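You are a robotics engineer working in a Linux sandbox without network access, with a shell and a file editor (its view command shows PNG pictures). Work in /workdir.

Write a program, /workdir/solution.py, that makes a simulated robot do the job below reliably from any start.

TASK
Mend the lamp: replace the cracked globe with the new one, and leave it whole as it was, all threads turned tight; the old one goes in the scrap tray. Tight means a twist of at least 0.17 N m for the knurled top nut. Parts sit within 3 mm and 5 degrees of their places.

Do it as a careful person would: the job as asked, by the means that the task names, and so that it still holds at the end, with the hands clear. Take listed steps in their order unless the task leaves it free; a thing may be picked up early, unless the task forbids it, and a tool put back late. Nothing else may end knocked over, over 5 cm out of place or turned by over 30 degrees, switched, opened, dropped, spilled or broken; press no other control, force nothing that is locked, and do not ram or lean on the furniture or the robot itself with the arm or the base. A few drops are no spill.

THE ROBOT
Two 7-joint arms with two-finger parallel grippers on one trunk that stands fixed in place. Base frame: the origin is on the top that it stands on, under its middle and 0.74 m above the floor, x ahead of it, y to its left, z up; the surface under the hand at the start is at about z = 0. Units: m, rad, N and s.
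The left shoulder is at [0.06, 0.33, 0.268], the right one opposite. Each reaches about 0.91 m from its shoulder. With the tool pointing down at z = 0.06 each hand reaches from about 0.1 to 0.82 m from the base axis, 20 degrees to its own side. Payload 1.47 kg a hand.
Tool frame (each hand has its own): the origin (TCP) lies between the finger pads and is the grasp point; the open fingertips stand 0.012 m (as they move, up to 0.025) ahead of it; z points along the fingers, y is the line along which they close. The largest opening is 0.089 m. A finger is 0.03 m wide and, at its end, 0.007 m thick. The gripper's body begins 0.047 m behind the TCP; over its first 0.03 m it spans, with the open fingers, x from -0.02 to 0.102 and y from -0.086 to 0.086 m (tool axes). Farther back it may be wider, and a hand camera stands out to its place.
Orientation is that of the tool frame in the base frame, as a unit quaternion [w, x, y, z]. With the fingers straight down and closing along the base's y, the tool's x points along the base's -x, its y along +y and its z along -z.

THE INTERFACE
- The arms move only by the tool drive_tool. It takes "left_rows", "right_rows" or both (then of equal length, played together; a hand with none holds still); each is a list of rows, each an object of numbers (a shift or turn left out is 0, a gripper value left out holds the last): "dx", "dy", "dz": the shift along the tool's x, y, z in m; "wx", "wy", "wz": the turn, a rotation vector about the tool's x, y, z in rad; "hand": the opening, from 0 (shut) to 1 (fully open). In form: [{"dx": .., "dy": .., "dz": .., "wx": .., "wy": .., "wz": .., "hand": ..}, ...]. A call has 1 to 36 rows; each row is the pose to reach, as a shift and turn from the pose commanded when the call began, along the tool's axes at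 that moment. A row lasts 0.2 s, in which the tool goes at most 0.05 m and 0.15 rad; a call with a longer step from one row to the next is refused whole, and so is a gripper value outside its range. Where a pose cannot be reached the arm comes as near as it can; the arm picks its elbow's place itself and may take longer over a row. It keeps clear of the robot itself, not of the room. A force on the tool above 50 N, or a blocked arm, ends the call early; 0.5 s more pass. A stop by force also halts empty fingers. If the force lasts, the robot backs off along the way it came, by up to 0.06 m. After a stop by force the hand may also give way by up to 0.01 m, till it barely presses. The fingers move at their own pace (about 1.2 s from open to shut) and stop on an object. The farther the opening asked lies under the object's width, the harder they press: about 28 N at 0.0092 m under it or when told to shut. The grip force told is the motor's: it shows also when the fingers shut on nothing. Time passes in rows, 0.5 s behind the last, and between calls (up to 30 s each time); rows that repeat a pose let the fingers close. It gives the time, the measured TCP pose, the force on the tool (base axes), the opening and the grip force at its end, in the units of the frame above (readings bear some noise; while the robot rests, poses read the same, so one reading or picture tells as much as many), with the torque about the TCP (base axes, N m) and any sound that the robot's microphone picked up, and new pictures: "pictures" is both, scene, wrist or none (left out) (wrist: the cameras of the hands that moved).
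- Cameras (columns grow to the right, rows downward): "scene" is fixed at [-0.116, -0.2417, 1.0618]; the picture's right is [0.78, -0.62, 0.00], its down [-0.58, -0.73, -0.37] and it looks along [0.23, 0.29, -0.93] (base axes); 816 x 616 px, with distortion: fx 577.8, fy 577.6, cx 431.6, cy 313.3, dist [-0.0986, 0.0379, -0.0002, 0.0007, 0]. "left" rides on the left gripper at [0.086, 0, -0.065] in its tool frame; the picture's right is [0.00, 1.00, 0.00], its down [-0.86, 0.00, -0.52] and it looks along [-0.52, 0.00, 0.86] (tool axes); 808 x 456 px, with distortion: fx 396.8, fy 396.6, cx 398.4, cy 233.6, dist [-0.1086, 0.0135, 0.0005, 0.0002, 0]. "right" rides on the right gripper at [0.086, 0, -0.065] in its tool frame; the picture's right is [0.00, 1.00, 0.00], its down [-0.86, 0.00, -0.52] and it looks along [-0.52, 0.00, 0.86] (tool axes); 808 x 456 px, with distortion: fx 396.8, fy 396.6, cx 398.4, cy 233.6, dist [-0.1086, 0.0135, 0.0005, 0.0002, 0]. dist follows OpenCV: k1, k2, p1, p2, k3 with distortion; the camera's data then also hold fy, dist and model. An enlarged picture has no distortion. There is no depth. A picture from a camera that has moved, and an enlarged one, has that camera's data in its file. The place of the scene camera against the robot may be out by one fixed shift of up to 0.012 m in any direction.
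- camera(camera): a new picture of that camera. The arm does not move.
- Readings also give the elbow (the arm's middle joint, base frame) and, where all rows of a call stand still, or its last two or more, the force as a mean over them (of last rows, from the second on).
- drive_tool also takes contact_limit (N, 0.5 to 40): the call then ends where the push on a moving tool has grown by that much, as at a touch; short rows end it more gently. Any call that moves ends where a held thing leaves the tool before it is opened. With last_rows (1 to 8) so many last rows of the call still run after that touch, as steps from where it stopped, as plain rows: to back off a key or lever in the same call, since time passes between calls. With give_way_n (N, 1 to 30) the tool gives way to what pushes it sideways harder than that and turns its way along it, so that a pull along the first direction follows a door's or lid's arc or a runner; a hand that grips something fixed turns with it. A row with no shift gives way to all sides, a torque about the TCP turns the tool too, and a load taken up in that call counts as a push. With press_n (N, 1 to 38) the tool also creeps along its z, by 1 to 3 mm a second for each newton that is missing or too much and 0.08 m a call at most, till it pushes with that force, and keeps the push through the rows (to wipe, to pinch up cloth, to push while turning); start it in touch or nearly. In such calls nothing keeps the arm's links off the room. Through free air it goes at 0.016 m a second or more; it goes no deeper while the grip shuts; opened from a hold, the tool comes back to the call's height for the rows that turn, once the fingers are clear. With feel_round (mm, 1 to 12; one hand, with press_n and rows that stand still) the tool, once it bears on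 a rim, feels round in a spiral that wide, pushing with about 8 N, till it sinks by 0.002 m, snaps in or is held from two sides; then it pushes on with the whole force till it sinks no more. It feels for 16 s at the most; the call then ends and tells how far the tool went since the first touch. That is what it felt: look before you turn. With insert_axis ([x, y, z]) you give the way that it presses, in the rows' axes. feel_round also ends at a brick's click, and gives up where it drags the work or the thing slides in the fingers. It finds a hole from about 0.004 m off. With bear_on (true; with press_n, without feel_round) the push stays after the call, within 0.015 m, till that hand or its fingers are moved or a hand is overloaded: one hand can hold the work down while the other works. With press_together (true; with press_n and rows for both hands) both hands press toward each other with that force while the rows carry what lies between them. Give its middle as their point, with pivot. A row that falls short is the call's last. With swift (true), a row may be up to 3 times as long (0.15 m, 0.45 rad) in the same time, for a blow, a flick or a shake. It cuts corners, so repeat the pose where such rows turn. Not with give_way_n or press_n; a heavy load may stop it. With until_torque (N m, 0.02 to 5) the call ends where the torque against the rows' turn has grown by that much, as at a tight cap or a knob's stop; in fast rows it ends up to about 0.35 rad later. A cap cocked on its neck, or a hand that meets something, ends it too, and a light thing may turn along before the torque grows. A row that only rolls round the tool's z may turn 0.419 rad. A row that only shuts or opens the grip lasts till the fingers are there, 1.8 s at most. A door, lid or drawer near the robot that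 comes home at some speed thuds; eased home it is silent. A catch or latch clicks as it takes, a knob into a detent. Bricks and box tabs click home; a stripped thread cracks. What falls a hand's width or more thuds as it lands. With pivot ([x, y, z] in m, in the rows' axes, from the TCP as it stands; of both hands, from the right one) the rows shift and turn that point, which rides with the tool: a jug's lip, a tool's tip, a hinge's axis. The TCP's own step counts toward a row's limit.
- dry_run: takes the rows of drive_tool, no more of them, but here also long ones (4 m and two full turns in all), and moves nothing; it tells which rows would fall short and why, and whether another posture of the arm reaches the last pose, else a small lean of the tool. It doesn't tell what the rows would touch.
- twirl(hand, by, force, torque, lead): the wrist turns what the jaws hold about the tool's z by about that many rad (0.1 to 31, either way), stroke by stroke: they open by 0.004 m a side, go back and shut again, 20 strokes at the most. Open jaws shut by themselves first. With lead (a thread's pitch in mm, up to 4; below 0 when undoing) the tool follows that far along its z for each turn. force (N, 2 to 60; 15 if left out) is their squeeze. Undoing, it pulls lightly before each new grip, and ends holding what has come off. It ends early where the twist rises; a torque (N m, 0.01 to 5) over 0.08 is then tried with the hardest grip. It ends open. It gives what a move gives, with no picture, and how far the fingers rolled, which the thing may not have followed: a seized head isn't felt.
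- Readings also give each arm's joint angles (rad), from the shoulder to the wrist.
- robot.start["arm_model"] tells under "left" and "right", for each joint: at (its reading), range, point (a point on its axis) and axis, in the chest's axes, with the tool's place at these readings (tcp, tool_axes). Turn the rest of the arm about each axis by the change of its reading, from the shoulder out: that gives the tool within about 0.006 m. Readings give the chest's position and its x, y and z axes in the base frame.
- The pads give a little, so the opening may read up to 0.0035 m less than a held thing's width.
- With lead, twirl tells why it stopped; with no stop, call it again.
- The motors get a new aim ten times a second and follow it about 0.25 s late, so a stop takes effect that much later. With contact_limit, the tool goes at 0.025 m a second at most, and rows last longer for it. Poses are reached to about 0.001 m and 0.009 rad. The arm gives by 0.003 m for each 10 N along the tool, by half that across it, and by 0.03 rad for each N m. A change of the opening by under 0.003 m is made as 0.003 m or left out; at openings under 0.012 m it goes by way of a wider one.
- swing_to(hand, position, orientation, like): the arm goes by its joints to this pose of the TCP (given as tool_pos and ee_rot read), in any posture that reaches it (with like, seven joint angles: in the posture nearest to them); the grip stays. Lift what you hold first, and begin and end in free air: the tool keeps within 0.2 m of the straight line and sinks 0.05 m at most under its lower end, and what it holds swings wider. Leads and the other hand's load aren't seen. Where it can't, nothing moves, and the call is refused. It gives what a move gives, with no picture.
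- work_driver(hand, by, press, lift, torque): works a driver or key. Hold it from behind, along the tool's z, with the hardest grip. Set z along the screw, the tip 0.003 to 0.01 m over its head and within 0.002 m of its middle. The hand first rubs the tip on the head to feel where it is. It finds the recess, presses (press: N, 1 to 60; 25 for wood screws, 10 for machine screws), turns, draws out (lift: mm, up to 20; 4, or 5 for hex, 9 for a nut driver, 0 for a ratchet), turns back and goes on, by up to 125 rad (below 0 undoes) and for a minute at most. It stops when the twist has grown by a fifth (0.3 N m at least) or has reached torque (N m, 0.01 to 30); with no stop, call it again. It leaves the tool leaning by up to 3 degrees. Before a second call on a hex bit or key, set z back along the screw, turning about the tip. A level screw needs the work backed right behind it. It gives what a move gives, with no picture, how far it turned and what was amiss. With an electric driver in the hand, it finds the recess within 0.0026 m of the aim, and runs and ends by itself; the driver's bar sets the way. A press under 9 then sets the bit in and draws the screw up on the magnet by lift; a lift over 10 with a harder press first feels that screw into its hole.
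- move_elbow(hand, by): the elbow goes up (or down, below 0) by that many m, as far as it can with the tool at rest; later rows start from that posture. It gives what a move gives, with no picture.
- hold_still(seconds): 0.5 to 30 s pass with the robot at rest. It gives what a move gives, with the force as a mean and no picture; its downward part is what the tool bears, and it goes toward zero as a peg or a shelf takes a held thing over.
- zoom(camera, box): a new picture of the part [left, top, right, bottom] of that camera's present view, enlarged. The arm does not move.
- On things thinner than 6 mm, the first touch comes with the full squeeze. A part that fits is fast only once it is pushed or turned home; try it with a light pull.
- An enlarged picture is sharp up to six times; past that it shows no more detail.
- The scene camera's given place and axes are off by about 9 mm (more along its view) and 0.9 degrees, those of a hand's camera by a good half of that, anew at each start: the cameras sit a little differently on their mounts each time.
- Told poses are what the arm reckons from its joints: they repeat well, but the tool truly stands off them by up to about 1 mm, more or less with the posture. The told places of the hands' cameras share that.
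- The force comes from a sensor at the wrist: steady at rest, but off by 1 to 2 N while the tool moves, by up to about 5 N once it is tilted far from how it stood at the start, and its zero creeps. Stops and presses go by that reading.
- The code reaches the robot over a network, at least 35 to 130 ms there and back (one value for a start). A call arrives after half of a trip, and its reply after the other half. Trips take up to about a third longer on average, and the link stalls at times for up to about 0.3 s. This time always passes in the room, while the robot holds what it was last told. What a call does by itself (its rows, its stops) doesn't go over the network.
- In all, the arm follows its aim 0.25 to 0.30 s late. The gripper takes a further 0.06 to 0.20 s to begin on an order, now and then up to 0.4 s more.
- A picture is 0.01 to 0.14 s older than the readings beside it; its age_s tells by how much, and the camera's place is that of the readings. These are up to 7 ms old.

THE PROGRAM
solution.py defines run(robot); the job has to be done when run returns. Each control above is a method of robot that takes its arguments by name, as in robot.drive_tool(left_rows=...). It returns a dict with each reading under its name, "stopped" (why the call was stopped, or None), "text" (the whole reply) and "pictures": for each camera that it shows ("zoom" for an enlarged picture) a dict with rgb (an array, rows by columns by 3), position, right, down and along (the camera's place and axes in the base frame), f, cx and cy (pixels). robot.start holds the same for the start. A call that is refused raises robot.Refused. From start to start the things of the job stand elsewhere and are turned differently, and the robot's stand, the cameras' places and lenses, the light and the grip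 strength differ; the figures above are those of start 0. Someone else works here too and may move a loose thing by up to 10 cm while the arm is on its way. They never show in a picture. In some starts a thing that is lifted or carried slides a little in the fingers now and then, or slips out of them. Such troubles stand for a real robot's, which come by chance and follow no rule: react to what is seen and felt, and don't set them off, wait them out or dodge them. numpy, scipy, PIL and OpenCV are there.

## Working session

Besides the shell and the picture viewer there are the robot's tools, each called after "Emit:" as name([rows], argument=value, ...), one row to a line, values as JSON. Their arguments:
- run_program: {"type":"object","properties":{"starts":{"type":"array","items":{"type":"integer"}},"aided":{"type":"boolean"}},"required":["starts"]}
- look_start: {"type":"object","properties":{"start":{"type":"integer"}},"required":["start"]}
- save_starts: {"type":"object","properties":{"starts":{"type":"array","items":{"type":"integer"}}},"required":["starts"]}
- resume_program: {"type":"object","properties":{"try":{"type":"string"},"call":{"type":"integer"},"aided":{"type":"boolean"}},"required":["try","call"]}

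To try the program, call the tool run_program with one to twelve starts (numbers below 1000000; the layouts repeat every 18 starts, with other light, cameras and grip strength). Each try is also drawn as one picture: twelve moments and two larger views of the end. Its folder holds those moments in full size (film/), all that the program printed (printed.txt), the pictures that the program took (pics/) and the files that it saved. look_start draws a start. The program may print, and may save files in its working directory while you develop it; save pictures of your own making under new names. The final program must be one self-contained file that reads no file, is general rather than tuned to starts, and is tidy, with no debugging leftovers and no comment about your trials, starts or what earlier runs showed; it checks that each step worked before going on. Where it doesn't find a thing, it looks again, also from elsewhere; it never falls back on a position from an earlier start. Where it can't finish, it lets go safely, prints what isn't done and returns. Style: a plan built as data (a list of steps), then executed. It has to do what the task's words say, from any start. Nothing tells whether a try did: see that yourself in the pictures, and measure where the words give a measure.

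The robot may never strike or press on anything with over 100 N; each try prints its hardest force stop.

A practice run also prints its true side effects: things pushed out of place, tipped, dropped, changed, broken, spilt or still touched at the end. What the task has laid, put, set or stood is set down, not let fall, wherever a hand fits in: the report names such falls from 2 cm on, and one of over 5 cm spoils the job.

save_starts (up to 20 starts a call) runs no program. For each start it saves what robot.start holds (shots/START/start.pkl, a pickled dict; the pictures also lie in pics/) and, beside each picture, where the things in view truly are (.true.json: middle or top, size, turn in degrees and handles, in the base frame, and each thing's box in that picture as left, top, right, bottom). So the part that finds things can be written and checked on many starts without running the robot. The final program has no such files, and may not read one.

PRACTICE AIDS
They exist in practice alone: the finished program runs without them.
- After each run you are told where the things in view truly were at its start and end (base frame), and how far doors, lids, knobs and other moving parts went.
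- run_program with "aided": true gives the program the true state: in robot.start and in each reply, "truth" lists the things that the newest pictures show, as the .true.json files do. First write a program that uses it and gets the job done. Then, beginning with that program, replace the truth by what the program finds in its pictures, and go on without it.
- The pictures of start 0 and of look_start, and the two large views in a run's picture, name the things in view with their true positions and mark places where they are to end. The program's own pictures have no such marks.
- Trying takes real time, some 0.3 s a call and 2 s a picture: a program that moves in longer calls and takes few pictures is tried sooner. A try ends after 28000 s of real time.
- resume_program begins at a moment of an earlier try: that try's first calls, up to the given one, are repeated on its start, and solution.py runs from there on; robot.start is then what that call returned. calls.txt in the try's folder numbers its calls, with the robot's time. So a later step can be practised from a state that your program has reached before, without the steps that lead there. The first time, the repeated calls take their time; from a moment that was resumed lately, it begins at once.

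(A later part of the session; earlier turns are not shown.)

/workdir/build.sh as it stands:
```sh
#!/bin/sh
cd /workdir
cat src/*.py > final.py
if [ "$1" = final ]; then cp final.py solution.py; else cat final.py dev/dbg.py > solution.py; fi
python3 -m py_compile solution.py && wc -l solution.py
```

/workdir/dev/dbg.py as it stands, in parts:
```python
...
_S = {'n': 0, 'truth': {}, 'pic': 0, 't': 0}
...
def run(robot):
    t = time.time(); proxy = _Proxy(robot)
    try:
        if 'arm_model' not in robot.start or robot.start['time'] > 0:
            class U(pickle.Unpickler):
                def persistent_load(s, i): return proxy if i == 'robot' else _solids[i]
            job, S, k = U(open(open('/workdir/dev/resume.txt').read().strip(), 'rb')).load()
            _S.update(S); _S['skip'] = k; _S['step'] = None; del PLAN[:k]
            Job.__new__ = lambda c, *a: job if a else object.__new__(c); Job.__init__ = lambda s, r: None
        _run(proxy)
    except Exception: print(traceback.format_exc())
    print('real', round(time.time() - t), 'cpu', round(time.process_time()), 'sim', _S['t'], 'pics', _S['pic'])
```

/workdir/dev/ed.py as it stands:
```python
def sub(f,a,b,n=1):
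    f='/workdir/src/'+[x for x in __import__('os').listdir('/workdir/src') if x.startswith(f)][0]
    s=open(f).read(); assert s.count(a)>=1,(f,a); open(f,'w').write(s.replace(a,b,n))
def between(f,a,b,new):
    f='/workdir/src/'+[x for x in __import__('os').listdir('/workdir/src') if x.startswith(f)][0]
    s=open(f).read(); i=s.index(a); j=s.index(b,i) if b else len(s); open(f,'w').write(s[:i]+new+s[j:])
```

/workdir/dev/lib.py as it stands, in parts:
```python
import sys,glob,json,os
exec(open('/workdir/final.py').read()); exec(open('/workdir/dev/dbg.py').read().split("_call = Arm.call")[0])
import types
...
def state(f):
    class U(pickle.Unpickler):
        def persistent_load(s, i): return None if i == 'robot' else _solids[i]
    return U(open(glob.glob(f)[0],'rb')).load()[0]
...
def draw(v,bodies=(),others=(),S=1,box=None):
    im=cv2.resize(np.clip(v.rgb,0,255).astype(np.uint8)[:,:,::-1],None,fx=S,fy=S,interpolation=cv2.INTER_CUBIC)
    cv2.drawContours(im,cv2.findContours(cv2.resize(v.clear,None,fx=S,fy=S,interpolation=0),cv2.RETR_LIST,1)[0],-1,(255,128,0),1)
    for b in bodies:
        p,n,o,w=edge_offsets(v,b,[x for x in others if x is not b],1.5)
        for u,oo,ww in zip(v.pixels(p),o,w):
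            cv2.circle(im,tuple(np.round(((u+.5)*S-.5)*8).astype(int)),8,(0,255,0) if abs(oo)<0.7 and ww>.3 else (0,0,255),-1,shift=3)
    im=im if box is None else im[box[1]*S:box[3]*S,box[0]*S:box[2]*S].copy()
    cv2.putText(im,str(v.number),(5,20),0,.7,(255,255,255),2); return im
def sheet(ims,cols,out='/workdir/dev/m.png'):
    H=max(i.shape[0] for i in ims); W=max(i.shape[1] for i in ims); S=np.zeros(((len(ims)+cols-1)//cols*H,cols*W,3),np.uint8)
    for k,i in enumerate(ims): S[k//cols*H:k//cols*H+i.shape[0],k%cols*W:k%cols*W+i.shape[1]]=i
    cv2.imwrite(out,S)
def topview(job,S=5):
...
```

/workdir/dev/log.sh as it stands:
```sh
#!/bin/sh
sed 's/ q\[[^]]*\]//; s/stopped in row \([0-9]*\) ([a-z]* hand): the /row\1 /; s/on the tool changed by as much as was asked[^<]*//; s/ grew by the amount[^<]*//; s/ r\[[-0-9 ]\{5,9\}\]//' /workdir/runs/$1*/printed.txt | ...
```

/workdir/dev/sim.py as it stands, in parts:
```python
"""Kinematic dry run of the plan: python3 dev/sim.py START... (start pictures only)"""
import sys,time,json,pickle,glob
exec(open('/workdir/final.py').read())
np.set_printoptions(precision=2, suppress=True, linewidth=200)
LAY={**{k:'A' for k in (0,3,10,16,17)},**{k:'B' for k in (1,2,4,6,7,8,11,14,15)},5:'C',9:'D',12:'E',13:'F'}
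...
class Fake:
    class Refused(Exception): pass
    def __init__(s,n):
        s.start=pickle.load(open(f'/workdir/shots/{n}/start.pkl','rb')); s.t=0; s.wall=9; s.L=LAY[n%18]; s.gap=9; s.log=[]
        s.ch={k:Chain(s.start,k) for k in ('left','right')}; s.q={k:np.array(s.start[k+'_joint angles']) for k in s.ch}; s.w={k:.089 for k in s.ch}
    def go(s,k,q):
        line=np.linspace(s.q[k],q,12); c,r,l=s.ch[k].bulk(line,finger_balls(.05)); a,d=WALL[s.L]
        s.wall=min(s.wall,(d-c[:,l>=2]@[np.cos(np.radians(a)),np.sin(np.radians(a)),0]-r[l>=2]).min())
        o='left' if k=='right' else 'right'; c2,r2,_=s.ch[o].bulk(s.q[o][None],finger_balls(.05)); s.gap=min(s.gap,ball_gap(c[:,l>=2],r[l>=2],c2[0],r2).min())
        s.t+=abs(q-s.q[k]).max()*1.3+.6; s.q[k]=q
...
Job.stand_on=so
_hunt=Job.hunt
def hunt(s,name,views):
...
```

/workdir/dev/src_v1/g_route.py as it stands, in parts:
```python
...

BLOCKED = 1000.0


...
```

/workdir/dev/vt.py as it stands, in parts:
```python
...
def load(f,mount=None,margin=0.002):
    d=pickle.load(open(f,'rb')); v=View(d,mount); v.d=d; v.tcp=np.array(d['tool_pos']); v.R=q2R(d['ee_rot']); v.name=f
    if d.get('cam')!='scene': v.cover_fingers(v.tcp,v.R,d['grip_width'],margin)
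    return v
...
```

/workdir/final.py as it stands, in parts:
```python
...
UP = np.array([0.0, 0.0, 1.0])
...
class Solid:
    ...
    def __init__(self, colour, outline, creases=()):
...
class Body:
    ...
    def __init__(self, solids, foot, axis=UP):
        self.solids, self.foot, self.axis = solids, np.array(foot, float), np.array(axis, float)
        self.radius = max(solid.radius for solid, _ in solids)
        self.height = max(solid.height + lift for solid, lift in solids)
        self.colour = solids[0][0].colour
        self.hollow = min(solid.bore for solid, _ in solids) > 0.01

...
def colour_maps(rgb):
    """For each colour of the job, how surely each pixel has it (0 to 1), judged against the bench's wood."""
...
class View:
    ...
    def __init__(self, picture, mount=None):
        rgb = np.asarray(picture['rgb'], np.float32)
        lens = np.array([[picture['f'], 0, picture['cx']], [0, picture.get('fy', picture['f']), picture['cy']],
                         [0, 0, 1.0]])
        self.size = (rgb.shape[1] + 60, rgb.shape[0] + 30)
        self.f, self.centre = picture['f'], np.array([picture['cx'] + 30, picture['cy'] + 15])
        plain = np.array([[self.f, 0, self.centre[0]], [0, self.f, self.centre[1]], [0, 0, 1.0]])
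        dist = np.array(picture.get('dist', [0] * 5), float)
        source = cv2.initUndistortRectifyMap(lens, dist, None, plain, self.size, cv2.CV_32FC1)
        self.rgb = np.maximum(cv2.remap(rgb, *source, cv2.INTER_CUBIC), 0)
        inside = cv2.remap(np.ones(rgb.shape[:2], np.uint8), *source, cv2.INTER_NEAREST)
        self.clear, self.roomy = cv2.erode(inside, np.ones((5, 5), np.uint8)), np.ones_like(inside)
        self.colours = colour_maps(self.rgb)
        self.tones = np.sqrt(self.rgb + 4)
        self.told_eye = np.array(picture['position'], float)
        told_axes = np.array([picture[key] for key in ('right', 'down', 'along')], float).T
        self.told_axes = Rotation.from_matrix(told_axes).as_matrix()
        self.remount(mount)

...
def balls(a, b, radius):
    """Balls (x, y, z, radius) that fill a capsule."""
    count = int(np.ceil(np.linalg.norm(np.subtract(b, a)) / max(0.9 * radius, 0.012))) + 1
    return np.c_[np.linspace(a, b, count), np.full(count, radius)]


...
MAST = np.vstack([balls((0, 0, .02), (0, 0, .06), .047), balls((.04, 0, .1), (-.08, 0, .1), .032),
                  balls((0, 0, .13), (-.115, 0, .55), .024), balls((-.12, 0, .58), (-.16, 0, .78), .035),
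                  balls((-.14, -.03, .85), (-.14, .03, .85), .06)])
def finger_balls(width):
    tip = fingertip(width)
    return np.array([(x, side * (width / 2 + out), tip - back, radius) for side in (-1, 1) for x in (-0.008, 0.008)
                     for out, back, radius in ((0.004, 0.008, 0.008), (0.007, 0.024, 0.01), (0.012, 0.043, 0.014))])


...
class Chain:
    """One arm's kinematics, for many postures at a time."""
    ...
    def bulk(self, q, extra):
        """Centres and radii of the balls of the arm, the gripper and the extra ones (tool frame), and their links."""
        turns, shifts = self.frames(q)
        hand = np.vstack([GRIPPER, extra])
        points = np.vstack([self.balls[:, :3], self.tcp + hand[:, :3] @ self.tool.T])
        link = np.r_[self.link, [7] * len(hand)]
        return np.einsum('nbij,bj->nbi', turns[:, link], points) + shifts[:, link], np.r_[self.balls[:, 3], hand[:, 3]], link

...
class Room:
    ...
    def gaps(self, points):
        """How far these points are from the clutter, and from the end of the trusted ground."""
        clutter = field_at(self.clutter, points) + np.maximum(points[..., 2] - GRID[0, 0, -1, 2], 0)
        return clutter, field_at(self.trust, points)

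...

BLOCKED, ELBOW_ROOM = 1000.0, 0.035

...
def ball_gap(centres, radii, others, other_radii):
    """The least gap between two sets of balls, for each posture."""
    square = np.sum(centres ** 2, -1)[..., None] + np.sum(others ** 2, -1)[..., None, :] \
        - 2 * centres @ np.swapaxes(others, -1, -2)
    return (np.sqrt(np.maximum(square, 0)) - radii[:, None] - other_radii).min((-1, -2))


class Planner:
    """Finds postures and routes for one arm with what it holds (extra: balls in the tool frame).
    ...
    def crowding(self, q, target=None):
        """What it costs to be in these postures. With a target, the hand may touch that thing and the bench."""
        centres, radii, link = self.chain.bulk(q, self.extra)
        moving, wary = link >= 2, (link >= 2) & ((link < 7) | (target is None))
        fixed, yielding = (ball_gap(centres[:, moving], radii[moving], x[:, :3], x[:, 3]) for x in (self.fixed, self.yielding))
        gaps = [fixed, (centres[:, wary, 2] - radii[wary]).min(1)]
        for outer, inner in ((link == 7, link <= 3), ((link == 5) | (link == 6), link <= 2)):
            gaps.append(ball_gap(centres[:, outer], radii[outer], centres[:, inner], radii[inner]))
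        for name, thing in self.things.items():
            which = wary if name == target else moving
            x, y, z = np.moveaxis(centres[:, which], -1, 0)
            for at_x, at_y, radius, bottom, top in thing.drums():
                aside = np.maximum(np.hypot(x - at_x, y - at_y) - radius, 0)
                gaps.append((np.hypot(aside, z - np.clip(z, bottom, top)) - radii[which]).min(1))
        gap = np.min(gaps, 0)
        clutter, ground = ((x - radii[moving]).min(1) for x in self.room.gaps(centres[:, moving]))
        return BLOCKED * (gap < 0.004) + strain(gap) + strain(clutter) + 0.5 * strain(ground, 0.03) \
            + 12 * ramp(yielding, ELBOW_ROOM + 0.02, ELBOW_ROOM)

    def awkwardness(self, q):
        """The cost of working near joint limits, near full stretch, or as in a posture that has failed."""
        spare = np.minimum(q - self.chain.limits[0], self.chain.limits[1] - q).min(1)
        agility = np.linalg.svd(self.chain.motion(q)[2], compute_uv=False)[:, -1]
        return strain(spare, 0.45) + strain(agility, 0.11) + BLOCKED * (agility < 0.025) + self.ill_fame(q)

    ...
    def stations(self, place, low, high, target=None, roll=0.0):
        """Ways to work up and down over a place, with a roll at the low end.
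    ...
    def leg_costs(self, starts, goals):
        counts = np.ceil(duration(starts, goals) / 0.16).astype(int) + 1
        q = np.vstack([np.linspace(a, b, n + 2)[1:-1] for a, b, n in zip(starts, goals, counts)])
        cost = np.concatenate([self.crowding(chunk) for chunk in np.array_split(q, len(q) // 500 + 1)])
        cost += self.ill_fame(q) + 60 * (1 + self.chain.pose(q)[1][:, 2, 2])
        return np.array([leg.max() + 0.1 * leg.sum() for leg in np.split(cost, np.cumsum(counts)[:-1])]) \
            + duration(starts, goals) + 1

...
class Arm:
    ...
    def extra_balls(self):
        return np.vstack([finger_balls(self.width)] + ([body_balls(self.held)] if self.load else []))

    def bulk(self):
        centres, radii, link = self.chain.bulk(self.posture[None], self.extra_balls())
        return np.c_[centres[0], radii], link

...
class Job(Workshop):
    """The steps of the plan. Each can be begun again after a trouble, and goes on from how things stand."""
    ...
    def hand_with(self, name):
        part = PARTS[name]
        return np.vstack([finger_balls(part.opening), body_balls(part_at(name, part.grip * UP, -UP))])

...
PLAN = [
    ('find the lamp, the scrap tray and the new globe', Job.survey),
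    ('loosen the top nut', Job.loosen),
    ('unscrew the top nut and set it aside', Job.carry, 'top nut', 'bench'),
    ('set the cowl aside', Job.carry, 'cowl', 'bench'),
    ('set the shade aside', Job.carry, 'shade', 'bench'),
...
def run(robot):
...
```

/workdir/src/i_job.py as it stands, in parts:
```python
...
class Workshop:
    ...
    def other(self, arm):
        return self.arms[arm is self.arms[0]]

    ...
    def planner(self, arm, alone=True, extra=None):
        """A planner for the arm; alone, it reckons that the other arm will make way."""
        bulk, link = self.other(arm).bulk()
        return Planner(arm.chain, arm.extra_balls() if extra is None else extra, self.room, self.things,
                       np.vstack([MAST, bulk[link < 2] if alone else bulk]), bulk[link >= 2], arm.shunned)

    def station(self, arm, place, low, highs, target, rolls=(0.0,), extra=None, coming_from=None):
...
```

```bash
cd /workdir; python3 - <<'E'
s=open('dev/dbg.py').read()
s=s.replace("np.set_printoptions(","""import builtins, resource
_log = open('log.txt', 'a', buffering=1) if not __name__ == '__main__' else None
def print(*a, **k):
    builtins.print(*a, **k, file=_log)
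    if _log and a and str(a[0])[:1] not in ' =': builtins.print(*a, **k)
np.set_printoptions(""",1)
s=s.replace("'pics', _S['pic'])","'pics', _S['pic'], 'MB', resource.getrusage(0).ru_maxrss // 1024)")
open('dev/dbg.py','w').write(s)
s=open('dev/log.sh').read().replace('printed.txt','log.txt'); open('dev/log.sh','w').write(s)
s=open('dev/sim.py').read()
s=s[:s.index('_hunt=Job.hunt')]+'''
import resource
for N in [int(a) for a in sys.argv[1:] if a!='-v']:
    job=state(sorted(glob.glob(f'/workdir/runs/02[23]_start{N}/state_1_call*.pkl'))[-1])
    r=Fake(N,job); t=time.process_time(); print(f'--- {N} {r.L}')
    job.robot=r
    for a in job.arms: a.robot=r
    job.views=[]
    Job.__new__=lambda c,*a: job if a else object.__new__(c); Job.__init__=lambda s,r:None
    for k,v in dict(globals().get('FRESH',{})).items(): setattr(job,k,copy.deepcopy(v))
    if PLAN[0][1] is Job.survey: del PLAN[0]
    run(r)
    print(f'  sim {r.t:.0f} cpu {time.process_time()-t:.0f} MB {resource.getrusage(0).ru_maxrss//1024} wall {r.wall:.3f} arms {r.gap:.3f}',''.join(r.log),flush=True)
'''
s=s.replace("import sys,time,json,pickle,glob\nexec(open('/workdir/final.py').read())","import copy\nexec(open('/workdir/dev/lib.py').read())")
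s=s.replace("def __init__(s,n):\n        s.start=pickle.load(open(f'/workdir/shots/{n}/start.pkl','rb')); ","def __init__(s,n,job):\n        ")
s=s.replace("s.ch={k:Chain(s.start,k) for k in ('left','right')}; s.q={k:np.array(s.start[k+'_joint angles']) for k in s.ch};","s.ch={a.side:a.chain for a in job.arms}; s.q={a.side:a.posture for a in job.arms};")
open('dev/sim.py','w').write(s)
E
./build.sh; export OMP_NUM_THREADS=1; (python3 dev/sim.py 13 0 5 9 17 7 > dev/o1.txt 2>&1 &  python3 dev/sim.py 31 1 12 3 27 15 > dev/o2.txt 2>&1; wait); cat dev/o1.txt dev/o2.txt
```

```text
1547 solution.py
--- 13 F
The lamp is mended.
  sim 181 cpu 50 MB 236 wall 0.152 arms 0.009 |23l|21rl|2ll@ nut(37,-3)|18rl|3ll@cowl(28,-3)|22l|2l@hade(34,-15)|37lrrrrr|7rrrrrr@lobe(19,-61)|12rrr|24rrr|7rrrr|27rrr|7rrrr|23rrr|2l|28rrrrll|25lll|23l
--- 0 A
The lamp is mended.
  sim 129 cpu 32 MB 236 wall 0.151 arms 0.012 |2l|1l|8l@ nut(29,6)|2l|4l@cowl(31,-3)|2l|6ll@hade(41,-12)|3ll|25lll@lobe(23,25)|23rrrllll|2l|6l|3l|4l|2l|8l|5l|4l|1l
--- 5 C
fit the new globe: the right arm cannot make way
fit the new globe: the right arm cannot make way
fit the new globe: the right arm cannot make way
fit the new globe: the right arm cannot make way
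The lamp is mended.
  sim 127 cpu 47 MB 236 wall 0.228 arms 0.011 |15l|12l|4l@ nut(23,-0)|7l|7l@cowl(16,-0)|13l|4l@hade(31,-8)|6lll|23lll@lobe(24,16)|20|20|21|21|21rrlll|1ll|2l|0l|9l|1l|5l|1l|2l|0l
--- 9 D
The lamp is mended.
  sim 136 cpu 30 MB 244 wall 0.014 arms 0.062 |8l|6l|15l@ nut(53,19)|2l|13l@cowl(49,46)|2l|11ll@hade(26,54)|4ll|13rl@lobe(47,3)|4ll|3l|10ll|4ll|7ll|2l|18ll|7l|7l|4l
--- 17 A
The lamp is mended.
  sim 131 cpu 41 MB 244 wall 0.220 arms 0.021 |5l|2l|14l@ nut(26,-8)|3l|14rl@cowl(29,-15)|3l|16rrll@hade(1,-17)|2l|19llll@lobe(24,23)|17llll|3l|8l|2l|5l|3l|15l|3l|6ll|2l
--- 7 B
The lamp is mended.
  sim 117 cpu 37 MB 244 wall 0.019 arms 0.045 |3r|0r|13rr@ nut(37,-32)|3r|15r@cowl(59,-15)|1r|13lr@hade(35,-3)|1r|1r@lobe(55,-37)|2r|1r|1r|1r|8r|1r|14rr|2r|3r|0r
--- 31 F
The lamp is mended.
  sim 177 cpu 50 MB 238 wall 0.161 arms 0.013 |21l|21l|2l@ nut(38,-5)|22l|4l@cowl(29,-5)|24l|3l@hade(35,-17)|39lrrr|6rrrrr@lobe(19,-62)|10rrrr|26rrr|8rrrrr|35rrrrr|8rrrrrr|25rrrr|3l|25rrrrrl|25lll|22l
--- 1 B
The lamp is mended.
  sim 120 cpu 28 MB 238 wall -0.036 arms 0.028 |1r|0r|8rr@ nut(28,-12)|1rr|5r@cowl(58,-14)|1r|7r@hade(46,-38)|3r|7r@lobe(66,-30)|14lr|1r|5r|3r|5r|1r|5r|1r|3r|0r
--- 12 E
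put the cracked globe in the scrap tray: the left arm cannot make way
The lamp is mended.
  sim 139 cpu 55 MB 238 wall 0.079 arms -0.009 |7lr|2r|19rr@ nut(26,22)|1rr|16r@cowl(23,9)|1r|25llrr@hade(20,30)|14|14rr|33rrr@lobe(15,-7)|10rrrr|13r|14rr|14rr|13r|13r|7r|15r|17rr|14r
--- 3 A
The lamp is mended.
  sim 142 cpu 45 MB 239 wall 0.219 arms 0.009 |4l|1l|18rrrrrl@ nut(32,-21)|15l|15ll@cowl(16,-24)|15rrl|14rrl@hade(1,-17)|2l|26llll@lobe(14,15)|6llll|2l|7l|2l|17rrrl|15rrrl|15l|3l|3l|1l
--- 27 D
The lamp is mended.
  sim 140 cpu 33 MB 243 wall 0.029 arms 0.039 |14l|13l|13lll@ nut(49,48)|7l|16ll@cowl(55,19)|8ll|9ll@hade(26,54)|8ll|17rlll@lobe(46,3)|5llll|7l|12ll|8ll|15l|7l|9ll|12l|13l|10l
--- 15 B
The lamp is mended.
  sim 121 cpu 26 MB 243 wall -0.042 arms 0.049 |2r|0r|7r@ nut(62,-21)|1r|5r@cowl(43,-39)|3r|5rr@hade(28,-14)|1rr|2r@lobe(61,-38)|14lr|1r|4r|1r|6r|3r|6r|4r|4r|0r
```

```bash
cd /workdir; python3 - <<'E'
s=open('dev/sim.py').read()
s=s.replace("""        s.wall=min(s.wall,(d-c[:,l>=2]@[np.cos(np.radians(a)),np.sin(np.radians(a)),0]-r[l>=2]).min())
""","""        w=(d-c[:,l>=2]@[np.cos(np.radians(a)),np.sin(np.radians(a)),0]-r[l>=2]); s.wall=min(s.wall,w.min())
        if V and w.min()<.02: i,j=np.unravel_index(w.argmin(),w.shape); print('       WALL',w.min().round(3),'at',i,'link',l[l>=2][j],c[i,l>=2][j],line[i])
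""")
open('dev/sim.py','w').write(s)
E
export OMP_NUM_THREADS=1; (python3 dev/sim.py 15 -v > dev/o1.txt 2>&1 &  python3 dev/sim.py 12 -v > dev/o2.txt 2>&1; wait); grep -B3 -A1 WALL dev/o1.txt | head -50; cat dev/o2.txt | head -60
cat > dev/t11.py <<'E'
exec(open('/workdir/dev/lib.py').read())
LAY={**{k:'A' for k in (0,3,10,16,17)},**{k:'B' for k in (1,2,4,6,7,8,11,14,15)},5:'C',9:'D',12:'E',13:'F'}
WALL={'A':(0,.63),'C':(0,.63),'B':(225,.33),'D':(180,.12),'E':(180,.44),'F':(180,.29)}
out={}
for n in range(36):
    st=pickle.load(open(f'/workdir/shots/{n}/start.pkl','rb')); a,d=WALL[LAY[n%18]]; m=9
    for k in ('left','right'):
        c,r,l=Chain(st,k).bulk(np.array(st[k+'_joint angles'])[None],finger_balls(.05))
        m=min(m,(d-c[0,l>=2]@[np.cos(np.radians(a)),np.sin(np.radians(a)),0]-r[l>=2]).min())
    out.setdefault(LAY[n%18],[]).append(round(float(m),3))
print(out)
E
python3 dev/t11.py
```

```text
   travel right 1.4868526751445381 None
     swing right [ 0.44 -0.2   0.34] [ 0.42 -0.27 -0.07  1.99 -0.02  1.41  2.4 ]
   travel right 5.425769540659452 cowl
       WALL 0.017 at 3 link 4 [-0.01 -0.37  0.56] [-0.14 -0.43  0.2   2.    0.17  1.49  2.46]
     swing right [ 0.42 -0.39  0.34] [-1.61 -0.87  0.92  2.03  0.66  1.7   2.63]
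   travel right 2.8389000178649892 None
     swing right [ 0.44 -0.2   0.34] [-0.3  -0.31  0.53  1.99  0.16  1.43  1.59]
   travel right 5.441514595840459 shade
       WALL -0.038 at 11 link 4 [ 0.04 -0.5   0.52] [ 1.01 -0.62 -0.41  2.04 -0.24  1.68  2.65]
     swing right [ 0.35 -0.22  0.4 ] [ 1.01 -0.62 -0.41  2.04 -0.24  1.68  2.65]
       WALL -0.042 at 11 link 3 [-0.02 -0.44  0.53] [ 0.9  -0.65 -0.11  2.28 -0.07  1.5   2.42]
     swing right [ 0.27 -0.14  0.34] [ 0.9  -0.65 -0.11  2.28 -0.07  1.5   2.42]
       WALL -0.042 at 0 link 3 [-0.02 -0.44  0.53] [ 0.9  -0.65 -0.11  2.28 -0.07  1.5   2.42]
       WALL -0.042 at 11 link 3 [-0.02 -0.44  0.53] [ 0.9  -0.65 -0.11  2.28 -0.07  1.5   2.42]
   travel right 0.9830520821750659 None
       WALL -0.042 at 0 link 3 [-0.02 -0.44  0.53] [ 0.9  -0.65 -0.11  2.28 -0.07  1.5   2.42]
     swing right [ 0.42 -0.39  0.44] [ 0.44 -0.36 -0.45  1.74 -0.16  1.73  2.38]
       WALL -0.011 at 0 link 4 [ 0.02 -0.43  0.55] [ 0.44 -0.36 -0.45  1.74 -0.16  1.73  2.38]
     swing right [ 0.44 -0.2   0.34] [ 0.5  -0.27 -0.14  1.99 -0.04  1.41  2.41]
--
   travel right 0.7625724368105672 new globe
     swing right [ 0.44 -0.2   0.34] [ 0.44 -0.27 -0.09  1.99 -0.02  1.41  2.41]
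   travel right 4.112296932464269 None
       WALL -0.042 at 11 link 3 [-0.02 -0.44  0.53] [ 0.9  -0.65 -0.11  2.28 -0.07  1.5   2.42]
     swing right [ 0.28 -0.13  0.34] [ 0.9  -0.65 -0.11  2.28 -0.07  1.5   2.42]
       WALL -0.042 at 0 link 3 [-0.02 -0.44  0.53] [ 0.9  -0.65 -0.11  2.28 -0.07  1.5   2.42]
       WALL -0.042 at 11 link 3 [-0.02 -0.44  0.53] [ 0.9  -0.65 -0.11  2.28 -0.07  1.5   2.42]
   travel right 0.9850273623845481 shade
       WALL -0.042 at 0 link 3 [-0.02 -0.44  0.53] [ 0.9  -0.65 -0.11  2.28 -0.07  1.5   2.42]
     swing right [ 0.44 -0.2   0.34] [ 0.5  -0.27 -0.14  1.99 -0.04  1.41  2.4 ]
   travel right 5.571817749561457 None
       WALL 0.012 at 3 link 4 [-0.01 -0.37  0.56] [-0.08 -0.43  0.15  2.    0.15  1.49  2.47]
     swing right [ 0.42 -0.39  0.34] [-1.61 -0.87  0.92  2.03  0.66  1.7   2.63]
--- 12 E
   travel right 7.065597863644564 None
     swing left [-0.15  0.14  0.55] [ 2.4  -0.37  0.    1.42 -0.    2.09  2.26]
     swing right [0.07 0.15 0.28] [ 1.46  0.01  0.09  1.88 -0.    1.25  0.59]
   travel right 2.127489977163788 None
     swing right [0.07 0.15 0.34] [ 1.46  0.01  0.09  1.71 -0.    1.42  0.59]
   travel right 18.668704892155663 top nut
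     swing right [0.31 0.02 0.4 ] [ 0.9  -0.12  0.05  1.68  0.01  1.58 -0.63]
     swing right [0.26 0.22 0.34] [ 1.06  0.44  0.25  1.14 -0.11  1.57 -1.65]
   travel right 1.326057667227978 None
     swing right [0.19 0.08 0.4 ] [ 1.18 -0.13  0.08  1.69  0.01  1.58 -1.56]
     swing right [0.07 0.15 0.34] [ 1.35  0.01  0.21  1.71 -0.    1.42 -1.21]
   travel right 15.925619564246883 cowl
     swing right [0.23 0.09 0.34] [ 1.38 -0.09 -0.18  1.82 -0.02  1.41  2.48]
   travel right 0.6615078366645736 None
     swing right [0.07 0.15 0.34] [ 1.44  0.01  0.11  1.71 -0.    1.42  2.4 ]
   travel right 24.82304376850061 shade
     swing left [0.08 0.35 0.55] [ 2.4  -1.01  0.    1.59  0.01  2.56  2.14]
     swing left [-0.3   0.11  0.55] [ 2.6   0.14  0.    0.87 -0.    2.13  2.26]
     swing right [0.35 0.04 0.4 ] [ 0.94  0.01 -0.03  1.53  0.    1.6   2.32]
     swing right [0.2  0.3  0.26] [ 1.33  0.66  0.03  1.03 -0.02  1.46  1.99]
   travel right 13.917054097176067 None
put the cracked globe in the scrap tray: the left arm cannot make way
   travel right 13.917055495405748 None
     swing right [0.3  0.05 0.4 ] [ 1.27 -0.06 -0.25  1.61 -0.01  1.59  2.64]
     swing right [0.07 0.15 0.34] [ 1.44  0.01  0.11  1.71 -0.    1.42  2.39]
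   travel right 32.73739554365109 cracked globe
     swing right [0.27 0.28 0.45] [ 1.17  0.   -0.06  1.9  -1.45 -0.04  1.81]
     swing right [ 0.19 -0.15  0.28] [ 0.9   0.   -0.23  2.1  -2.9  -1.51  1.23]
     swing right [ 0.15 -0.07  0.34] [ 0.01 -0.37  0.89  1.93 -2.85 -1.45  1.17]
   travel right 9.571777845390535 None
     swing right [ 0.18 -0.06  0.13] [ 0.74 -0.08  0.28  2.42 -2.9  -0.66  0.45]
     swing right [0.33 0.21 0.27] [ 1.37  0.08 -0.24  2.11 -0.91  0.39  1.25]
     swing right [0.2  0.18 0.22] [ 1.75  0.17 -0.54  1.92  0.29  1.02  1.73]
     swing right [0.19 0.18 0.34] [ 0.69  0.22  0.74  1.51 -0.15  1.47  1.06]
   travel right 13.301053250626303 new globe
     swing right [0.07 0.15 0.34] [ 1.07  0.01  0.48  1.71 -0.    1.42  0.76]
   travel right 14.239882977473336 None
     swing right [ 0.3  -0.04  0.4 ] [ 0.6  -0.32  0.22  1.86  0.07  1.59  0.99]
     swing right [0.2  0.3  0.26] [ 1.25  0.66  0.19  1.03 -0.12  1.46  0.77]
   travel right 14.094115360912905 shade
     swing right [0.33 0.05 0.4 ] [ 1.04  0.   -0.08  1.55  0.    1.59  0.99]
     swing right [0.07 0.15 0.34] [ 1.34  0.01  0.21  1.71 -0.    1.42  1.59]
   travel right 12.88244766647281 None
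     swing right [0.23 0.09 0.34] [ 1.51 -0.09 -0.31  1.82 -0.03  1.41  0.54]
   travel right 12.711554791960374 cowl
     swing right [0.07 0.15 0.34] [ 1.7   0.01 -0.15  1.71  0.    1.42  0.8 ]
   travel right 7.479006118875619 None
     swing right [0.26 0.23 0.34] [ 1.33  0.44 -0.15  1.14  0.06  1.56 -1.57]
   travel right 15.417112441146077 top nut
     swing right [0.07 0.15 0.34] [ 1.33  0.01  0.22  1.71 -0.    1.42 -2.11]
   travel right 16.705076070364917 None
     swing right [0.28 0.03 0.4 ] [ 1.85 -0.22 -0.7   1.72 -0.14  1.59 -0.05]
     swing right [0.07 0.15 0.34] [ 2.03  0.01 -0.48  1.71  0.    1.42 -0.75]
   travel right 14.319308560864188 None
     swing right [0.07 0.15 0.34] [ 2.03  0.01 -0.48  1.71  0.    1.42 -0.75]
The lamp is mended.
  sim 139 cpu 54 MB 237 wall 0.079 arms -0.009 |7lr|2r|19rr@ nut(26,22)|1rr|16r@cowl(23,9)|1r|25llrr@hade(20,30)|14|14rr|33rrr@lobe(15,-7)|10rrrr|13r|14rr|14rr|13r|13r|7r|15r|17rr|14r
{'A': [0.187, 0.24, 0.248, 0.248, 0.186, 0.247, 0.105, 0.179, 0.206, 0.236], 'B': [-0.063, 0.086, 0.113, -0.047, 0.081, -0.089, -0.075, -0.089, -0.051, -0.092, -0.076, 0.084, 0.067, 0.077, -0.078, 0.073, 0.081, -0.064], 'C': [0.193, 0.251], 'D': [0.066, 0.072], 'E': [0.334, 0.388], 'F': [0.195, 0.192]}
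```

```bash
cd /workdir; cat > dev/t12.py <<'E'
exec(open('/workdir/dev/lib.py').read())
job=state('/workdir/runs/022_start12/state_1_call*.pkl')
for arm in job.arms:
    pl=job.planner(arm,extra=job.hand_with('cracked globe'))
    for high in (.34,.26):
        c,P=pl.stations(job.things['tray'].foot,.092,high,'tray')
        print(arm.side,high)
        for k in np.argsort(c)[[0,3,8,15,30]]:
            q=P[k]; cen,r,l=arm.chain.bulk(q,pl.extra); m=l>=2
            cl,gr=((x-r[m]).min() for x in job.room.gaps(cen[:,m]))
            print(round(c[k],1),q[0],'clutter',cl.round(3),'ground',gr.round(3),'awk',pl.awkwardness(q).max().round(1),'fixed',ball_gap(cen[:,m],r[m],pl.fixed[:,:3],pl.fixed[:,3]).min().round(3))
ims=[]
for n in (0,1,5,9,12,13):
    j=state(sorted(glob.glob(f'/workdir/runs/02[23]_start{n}/state_1_call*.pkl'))[-1]); ims.append(topview(j,4))
sheet(ims,3)
E
python3 dev/t12.py
```

```text
left 0.34
12.3 [ 1.023  -0.2308  0.2842  1.9527  0.065   1.4113 -0.073 ] clutter 0.079 ground 0.027 awk 0.0 fixed 0.051
12.3 [ 1.023  -0.2308  0.2842  1.9527  0.065   1.4113  0.727 ] clutter 0.06 ground 0.027 awk 0.0 fixed 0.07
12.4 [ 0.8589 -0.2451  0.4254  1.952   0.1015  1.4145  0.2859] clutter 0.081 ground 0.033 awk 0.1 fixed 0.072
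12.5 [ 1.139  -0.2247  0.1831  1.9529  0.041   1.4099  0.7539] clutter 0.06 ground 0.024 awk 0.0 fixed 0.07
12.6 [ 1.5313 -0.2236 -0.1611  1.9529 -0.0361  1.4098 -1.5596] clutter 0.098 ground 0.023 awk 0.0 fixed 0.051
left 0.26
12.2 [ 1.0262 -0.216   0.2965  2.1672  0.0677  1.1821 -0.0722] clutter 0.079 ground 0.028 awk 0.0 fixed 0.051
12.2 [ 1.0262 -0.216   0.2965  2.1672  0.0677  1.1821  0.7278] clutter 0.06 ground 0.028 awk 0.0 fixed 0.07
12.4 [ 0.863  -0.2299  0.4454  2.1665  0.1061  1.1853  0.2868] clutter 0.081 ground 0.033 awk 0.1 fixed 0.072
12.5 [ 1.1412 -0.21    0.1907  2.1675  0.0427  1.1808  0.7544] clutter 0.06 ground 0.024 awk 0.0 fixed 0.07
12.6 [ 1.5294 -0.209  -0.1678  2.1675 -0.0375  1.1806  0.0399] clutter 0.078 ground 0.023 awk 0.0 fixed 0.053
right 0.34
26.4 [ 0.0116 -0.3707  0.8905  1.9335 -2.854  -1.4531  1.1704] clutter 0.094 ground 0.029 awk 24.1 fixed 0.032
26.4 [ 0.0116 -0.3708  0.8905  1.9334 -2.854  -1.4531  2.3705] clutter 0.073 ground 0.029 awk 24.1 fixed 0.044
26.5 [ 0.0114 -0.3705  0.8908  1.9333 -2.8541 -1.4531 -0.8294] clutter 0.075 ground 0.029 awk 24.1 fixed 0.046
65.9 [ 1.0783 -0.7076  0.0993  2.3207  0.0646  1.5262  1.2001] clutter 0.052 ground -0.047 awk 3.8 fixed 0.064
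67.9 [ 1.0231 -0.7118  0.1354  2.3202  0.0884  1.5288  0.4002] clutter 0.068 ground -0.048 awk 3.8 fixed 0.035
right 0.26
25.8 [ 0.0304 -0.3537  0.94    2.1476 -2.8396 -1.2237  1.9718] clutter 0.078 ground 0.033 awk 23.4 fixed 0.047
25.8 [ 0.0303 -0.3536  0.94    2.1476 -2.8396 -1.2236  0.7718] clutter 0.096 ground 0.033 awk 23.4 fixed 0.053
25.8 [ 0.03   -0.3535  0.9404  2.1474 -2.8396 -1.2236 -0.8281] clutter 0.075 ground 0.033 awk 23.5 fixed 0.046
65.2 [ 1.0843 -0.7277  0.1127  2.5604  0.0776  1.3065  1.1975] clutter 0.052 ground -0.047 awk 3.8 fixed 0.064
68.1 [ 1.0313 -0.7323  0.1538  2.5598  0.1062  1.3097  0.3965] clutter 0.068 ground -0.048 awk 3.8 fixed 0.035
```

View /workdir/dev/m.png

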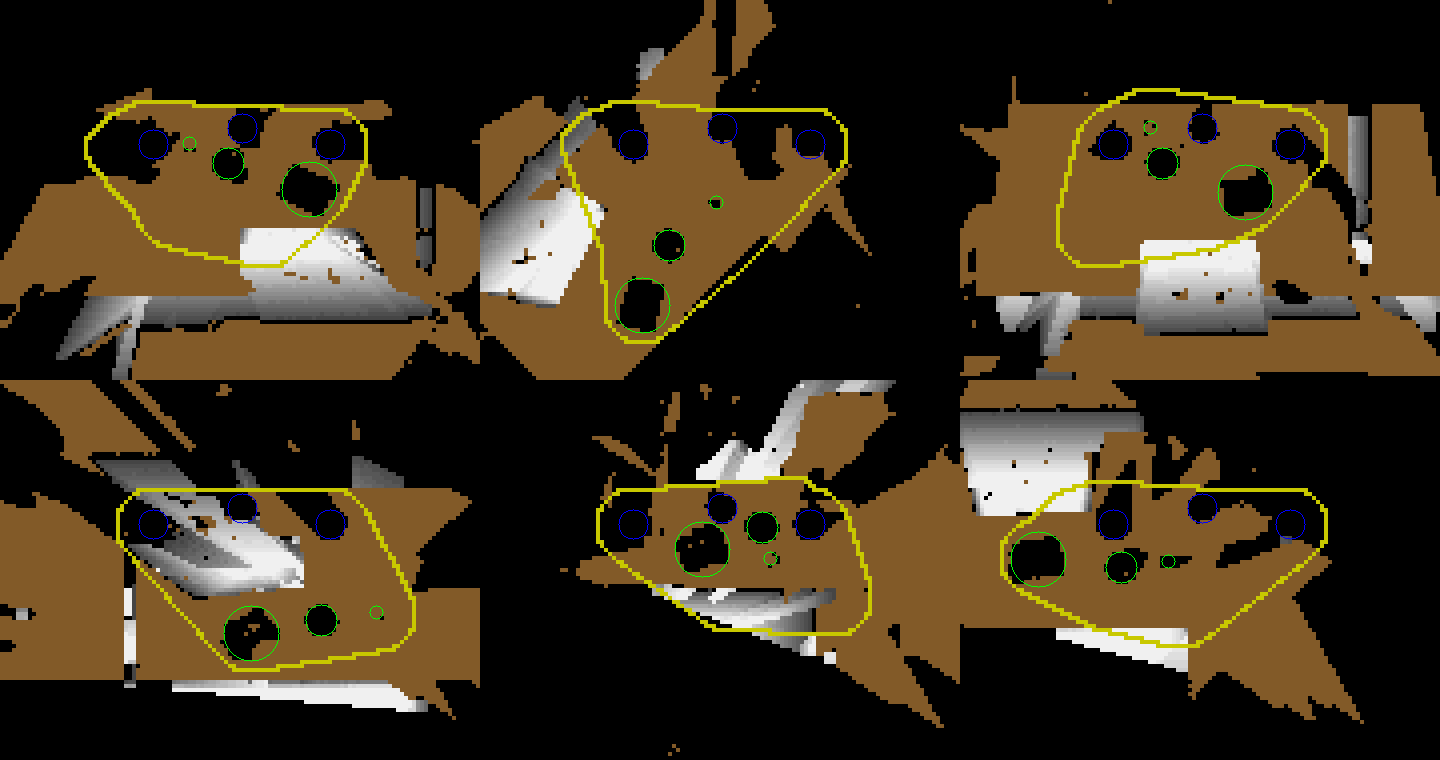

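View /workdir/runs/022_start12/film.png

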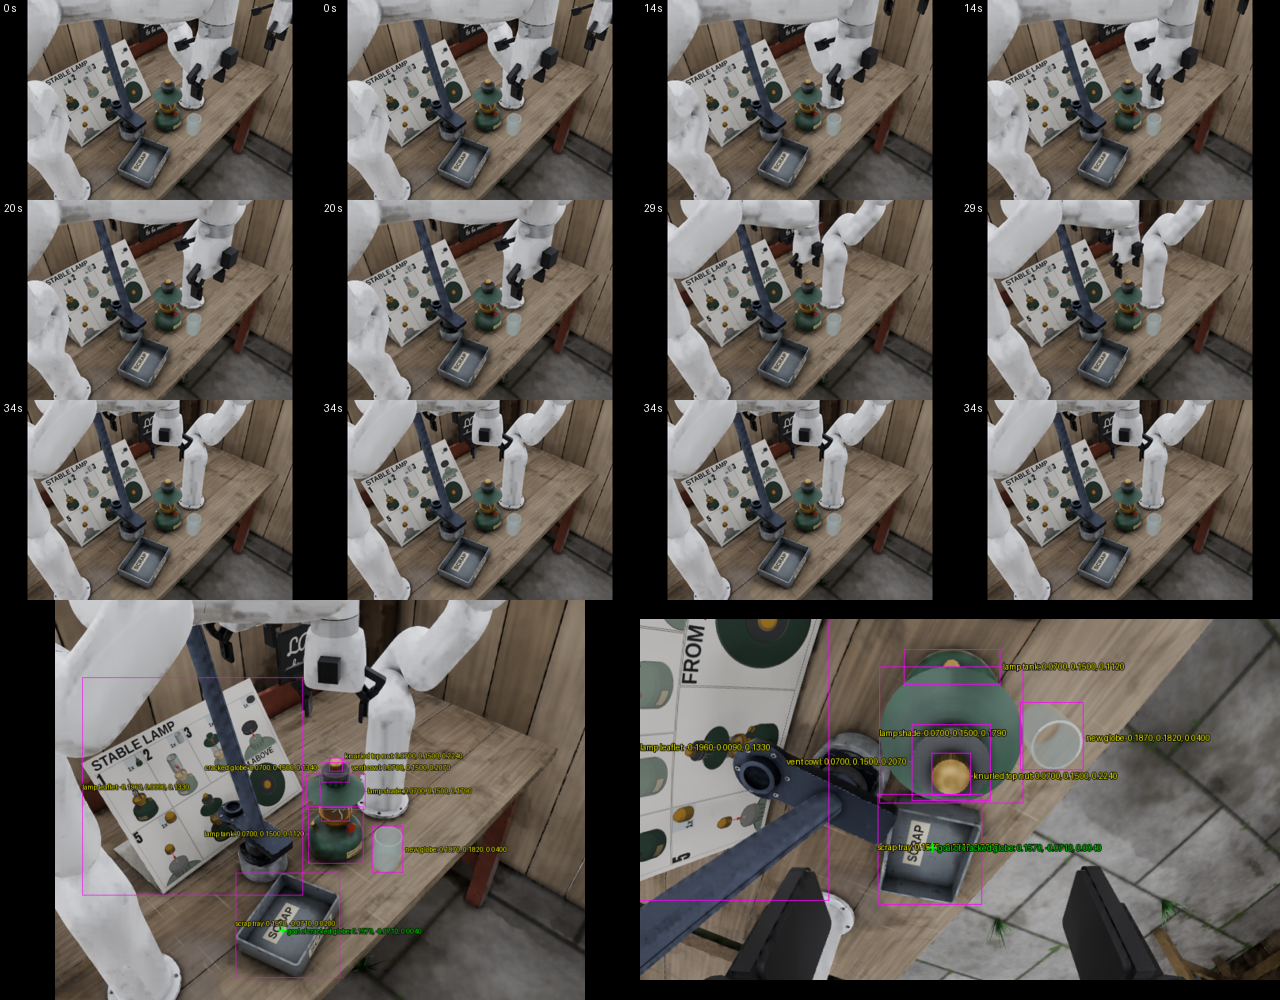

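```bash
cd /workdir; cat > /tmp/e.py <<'E'
exec(open('/workdir/dev/ed.py').read())
sub('g',"""        clutter, ground = ((x - radii[moving]).min(1) for x in self.room.gaps(centres[:, moving]))
""","""        clutter, ground = self.room.gaps(centres[:, moving])
        ground = np.maximum(ground, OWN_ROOM - np.linalg.norm((centres[:, moving] - self.chain.base)[..., :2], axis=2))
        clutter, ground = ((x - radii[moving]).min(1) for x in (clutter, ground))
""")
sub('g',"BLOCKED, ELBOW_ROOM = 1000.0, 0.035","BLOCKED = 1000.0\nOWN_ROOM, ELBOW_ROOM = 0.26, 0.035  # taken to be free round an arm's base; kept free between the arms")
sub('g',"len(q) // 500 + 1","len(q) // 150 + 1")
sub('i',"""        bulk, link = self.other(arm).bulk()
        return Planner(arm.chain, arm.extra_balls() if extra is None else extra, self.room, self.things,
                       np.vstack([MAST, bulk[link < 2] if alone else bulk]), bulk[link >= 2], arm.shunned)
""","""        (bulk, link), base = self.other(arm).bulk(), self.other(arm).chain.base
        fixed = np.vstack([bulk[link < 2], balls(base + 0.3 * UP, base + 0.42 * UP, 0.06)]) if alone else bulk
        return Planner(arm.chain, arm.extra_balls() if extra is None else extra, self.room, self.things,
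                       np.vstack([MAST, fixed]), bulk[link >= 2], arm.shunned)
""")
sub('c',"""        self.rgb = np.maximum(cv2.remap(rgb, *source, cv2.INTER_CUBIC), 0)
        inside""","""        inside""")
sub('c',"""        self.colours = colour_maps(self.rgb)
        self.tones = np.sqrt(self.rgb + 4)
""","""        rgb = np.maximum(cv2.remap(rgb, *source, cv2.INTER_CUBIC), 0)
        self.colours, self.tones = colour_maps(rgb), np.sqrt(rgb + 4)
""")
E
python3 /tmp/e.py; sed -i 's/np.clip(v.rgb,0,255)/np.clip(v.tones**2-4,0,255)/' dev/lib.py; ./build.sh
export OMP_NUM_THREADS=1; (python3 dev/sim.py 13 0 5 9 17 7 23 > dev/o1.txt 2>&1 &  python3 dev/sim.py 31 1 12 3 27 15 30 > dev/o2.txt 2>&1; wait); cat dev/o1.txt dev/o2.txt | grep -v mended
```

```text
1550 solution.py
--- 13 F
  sim 180 cpu 61 MB 199 wall 0.123 arms 0.017 |27ll|26rl|2rl@ nut(37,-3)|19rll|3l@cowl(28,-3)|25l|2l@hade(34,-15)|34lrrrrrr|6rrrrrr@lobe(19,-61)|10rr|22rrrr|7rrrr|24rrr|13rr|21rrr|2l|29rrrrrl|28lll|25l
--- 0 A
  sim 129 cpu 42 MB 207 wall 0.151 arms 0.015 |0l|0l|6l@ nut(22,7)|1l|3l@cowl(31,-3)|1l|6ll@hade(41,-12)|3ll|17llll@lobe(23,25)|25rrllll|2l|6l|2l|4l|1l|7l|1l|3l|0l
--- 5 C
  sim 143 cpu 53 MB 207 wall 0.211 arms 0.015 |18rl|14l|14rrrrl@ nut(32,-15)|13rrrrl|8rl@cowl(16,-0)|13rl|8ll@hade(32,-2)|9ll|10l@lobe(24,16)|18rrl|1ll|5l|1l|8l|1l|4l|4l|4l|3l
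--- 9 D
  sim 120 cpu 37 MB 221 wall -0.015 arms 0.088 |3l|0l|13l@ nut(34,43)|1l|12l@cowl(49,46)|1l|11l@hade(26,54)|2l|13rl@lobe(47,3)|3l|1l|10l|2l|9ll|1l|7llll|2l|4l|1l
--- 17 A
  sim 129 cpu 51 MB 221 wall 0.151 arms 0.020 |3l|0l|14l@ nut(26,-8)|1l|14rl@cowl(29,-15)|2l|16rrrl@hade(1,-17)|2l|18llll@lobe(24,23)|16lll|2l|3l|1l|5l|2l|16l|2l|4l|1l
--- 7 B
  sim 114 cpu 42 MB 221 wall -0.044 arms 0.072 |3r|0r|9r@ nut(61,-21)|1r|13lr@cowl(29,-15)|1r|1r@hade(35,-3)|1r|1r@lobe(55,-37)|2r|1r|1r|1r|8r|1r|8r|4r|3r|0r
--- 23 C
  sim 119 cpu 47 MB 240 wall 0.212 arms 0.010 |18rl|15l|11rl@ nut(14,3)|7ll|17rl@cowl(32,-17)|13l|3rl@hade(26,-3)|7l|11l@lobe(24,17)|18rrl|1ll|2l|1l|4l|1l|10l|5l|5l|3l
--- 31 F
  sim 172 cpu 61 MB 200 wall 0.096 arms 0.010 |22l|21l|2l@ nut(38,-5)|23l|3l@cowl(29,-5)|24l|3l@hade(35,-17)|36lrrrr|6rrrrr@lobe(19,-62)|10rr|22rrrr|6rrrr|24rrrr|7rrrr|20rrr|3l|30rrrrll|29lll|26l
--- 1 B
  sim 119 cpu 37 MB 205 wall -0.084 arms 0.028 |1r|0r|8rr@ nut(28,-12)|1rr|5r@cowl(58,-14)|1r|7r@hade(46,-38)|3r|7r@lobe(66,-30)|14lr|1r|5r|3r|5r|1r|5r|1r|3r|0r
--- 12 E
put the cracked globe in the scrap tray: the left arm cannot make way
put the cowl back: the left arm cannot make way
put the cowl back: the left arm cannot make way
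  sim 135 cpu 81 MB 224 wall 0.079 arms -0.006 |13lrrr|9r|19rr@ nut(26,22)|2rr|17r@cowl(23,9)|0r|26lrr@hade(20,30)|14rrr|5|5r@lobe(15,-7)|5rr|13r|27rrr|14rr|13|13|14rr|13lr|7rr|10rr|12rr|9r
--- 3 A
  sim 138 cpu 50 MB 224 wall 0.196 arms -0.003 |2l|0l|15l@ nut(11,-20)|1l|18rrrrl@cowl(32,-21)|14l|14rrrrll@hade(1,-17)|2l|18lllll@lobe(14,15)|7lll|2l|3l|1l|6l|2l|16l|1rrrrl|2l|0l
--- 27 D
  sim 142 cpu 39 MB 224 wall 0.016 arms 0.048 |3l|1l|12llll@ nut(49,48)|3l|16ll@cowl(55,19)|3ll|10llll@hade(26,54)|3l|16rrllll@lobe(46,3)|5llll|2l|11l|4lllll|14l|1l|9ll|2l|2l|0l
--- 15 B
  sim 120 cpu 34 MB 224 wall -0.063 arms 0.048 |2r|0r|7r@ nut(62,-21)|1r|5r@cowl(43,-39)|3r|5rr@hade(28,-14)|1rr|2r@lobe(61,-38)|14lr|1r|4r|1r|5r|3r|6r|4r|4r|0r
--- 30 E
set the shade aside: the left arm cannot make way
  sim 171 cpu 77 MB 224 wall 0.199 arms -0.011 |12rr|9r|35lrr@ nut(-2,24)|1rr|21r@cowl(22,9)|1r|26|33llllrrrrr@hade(20,-27)|18lrrrrr|5r@lobe(16,-8)|14lr|13lr|34rrrrrr|18rrrr|14rrr|13rr|39lrr|23rr|23rr|20r
```

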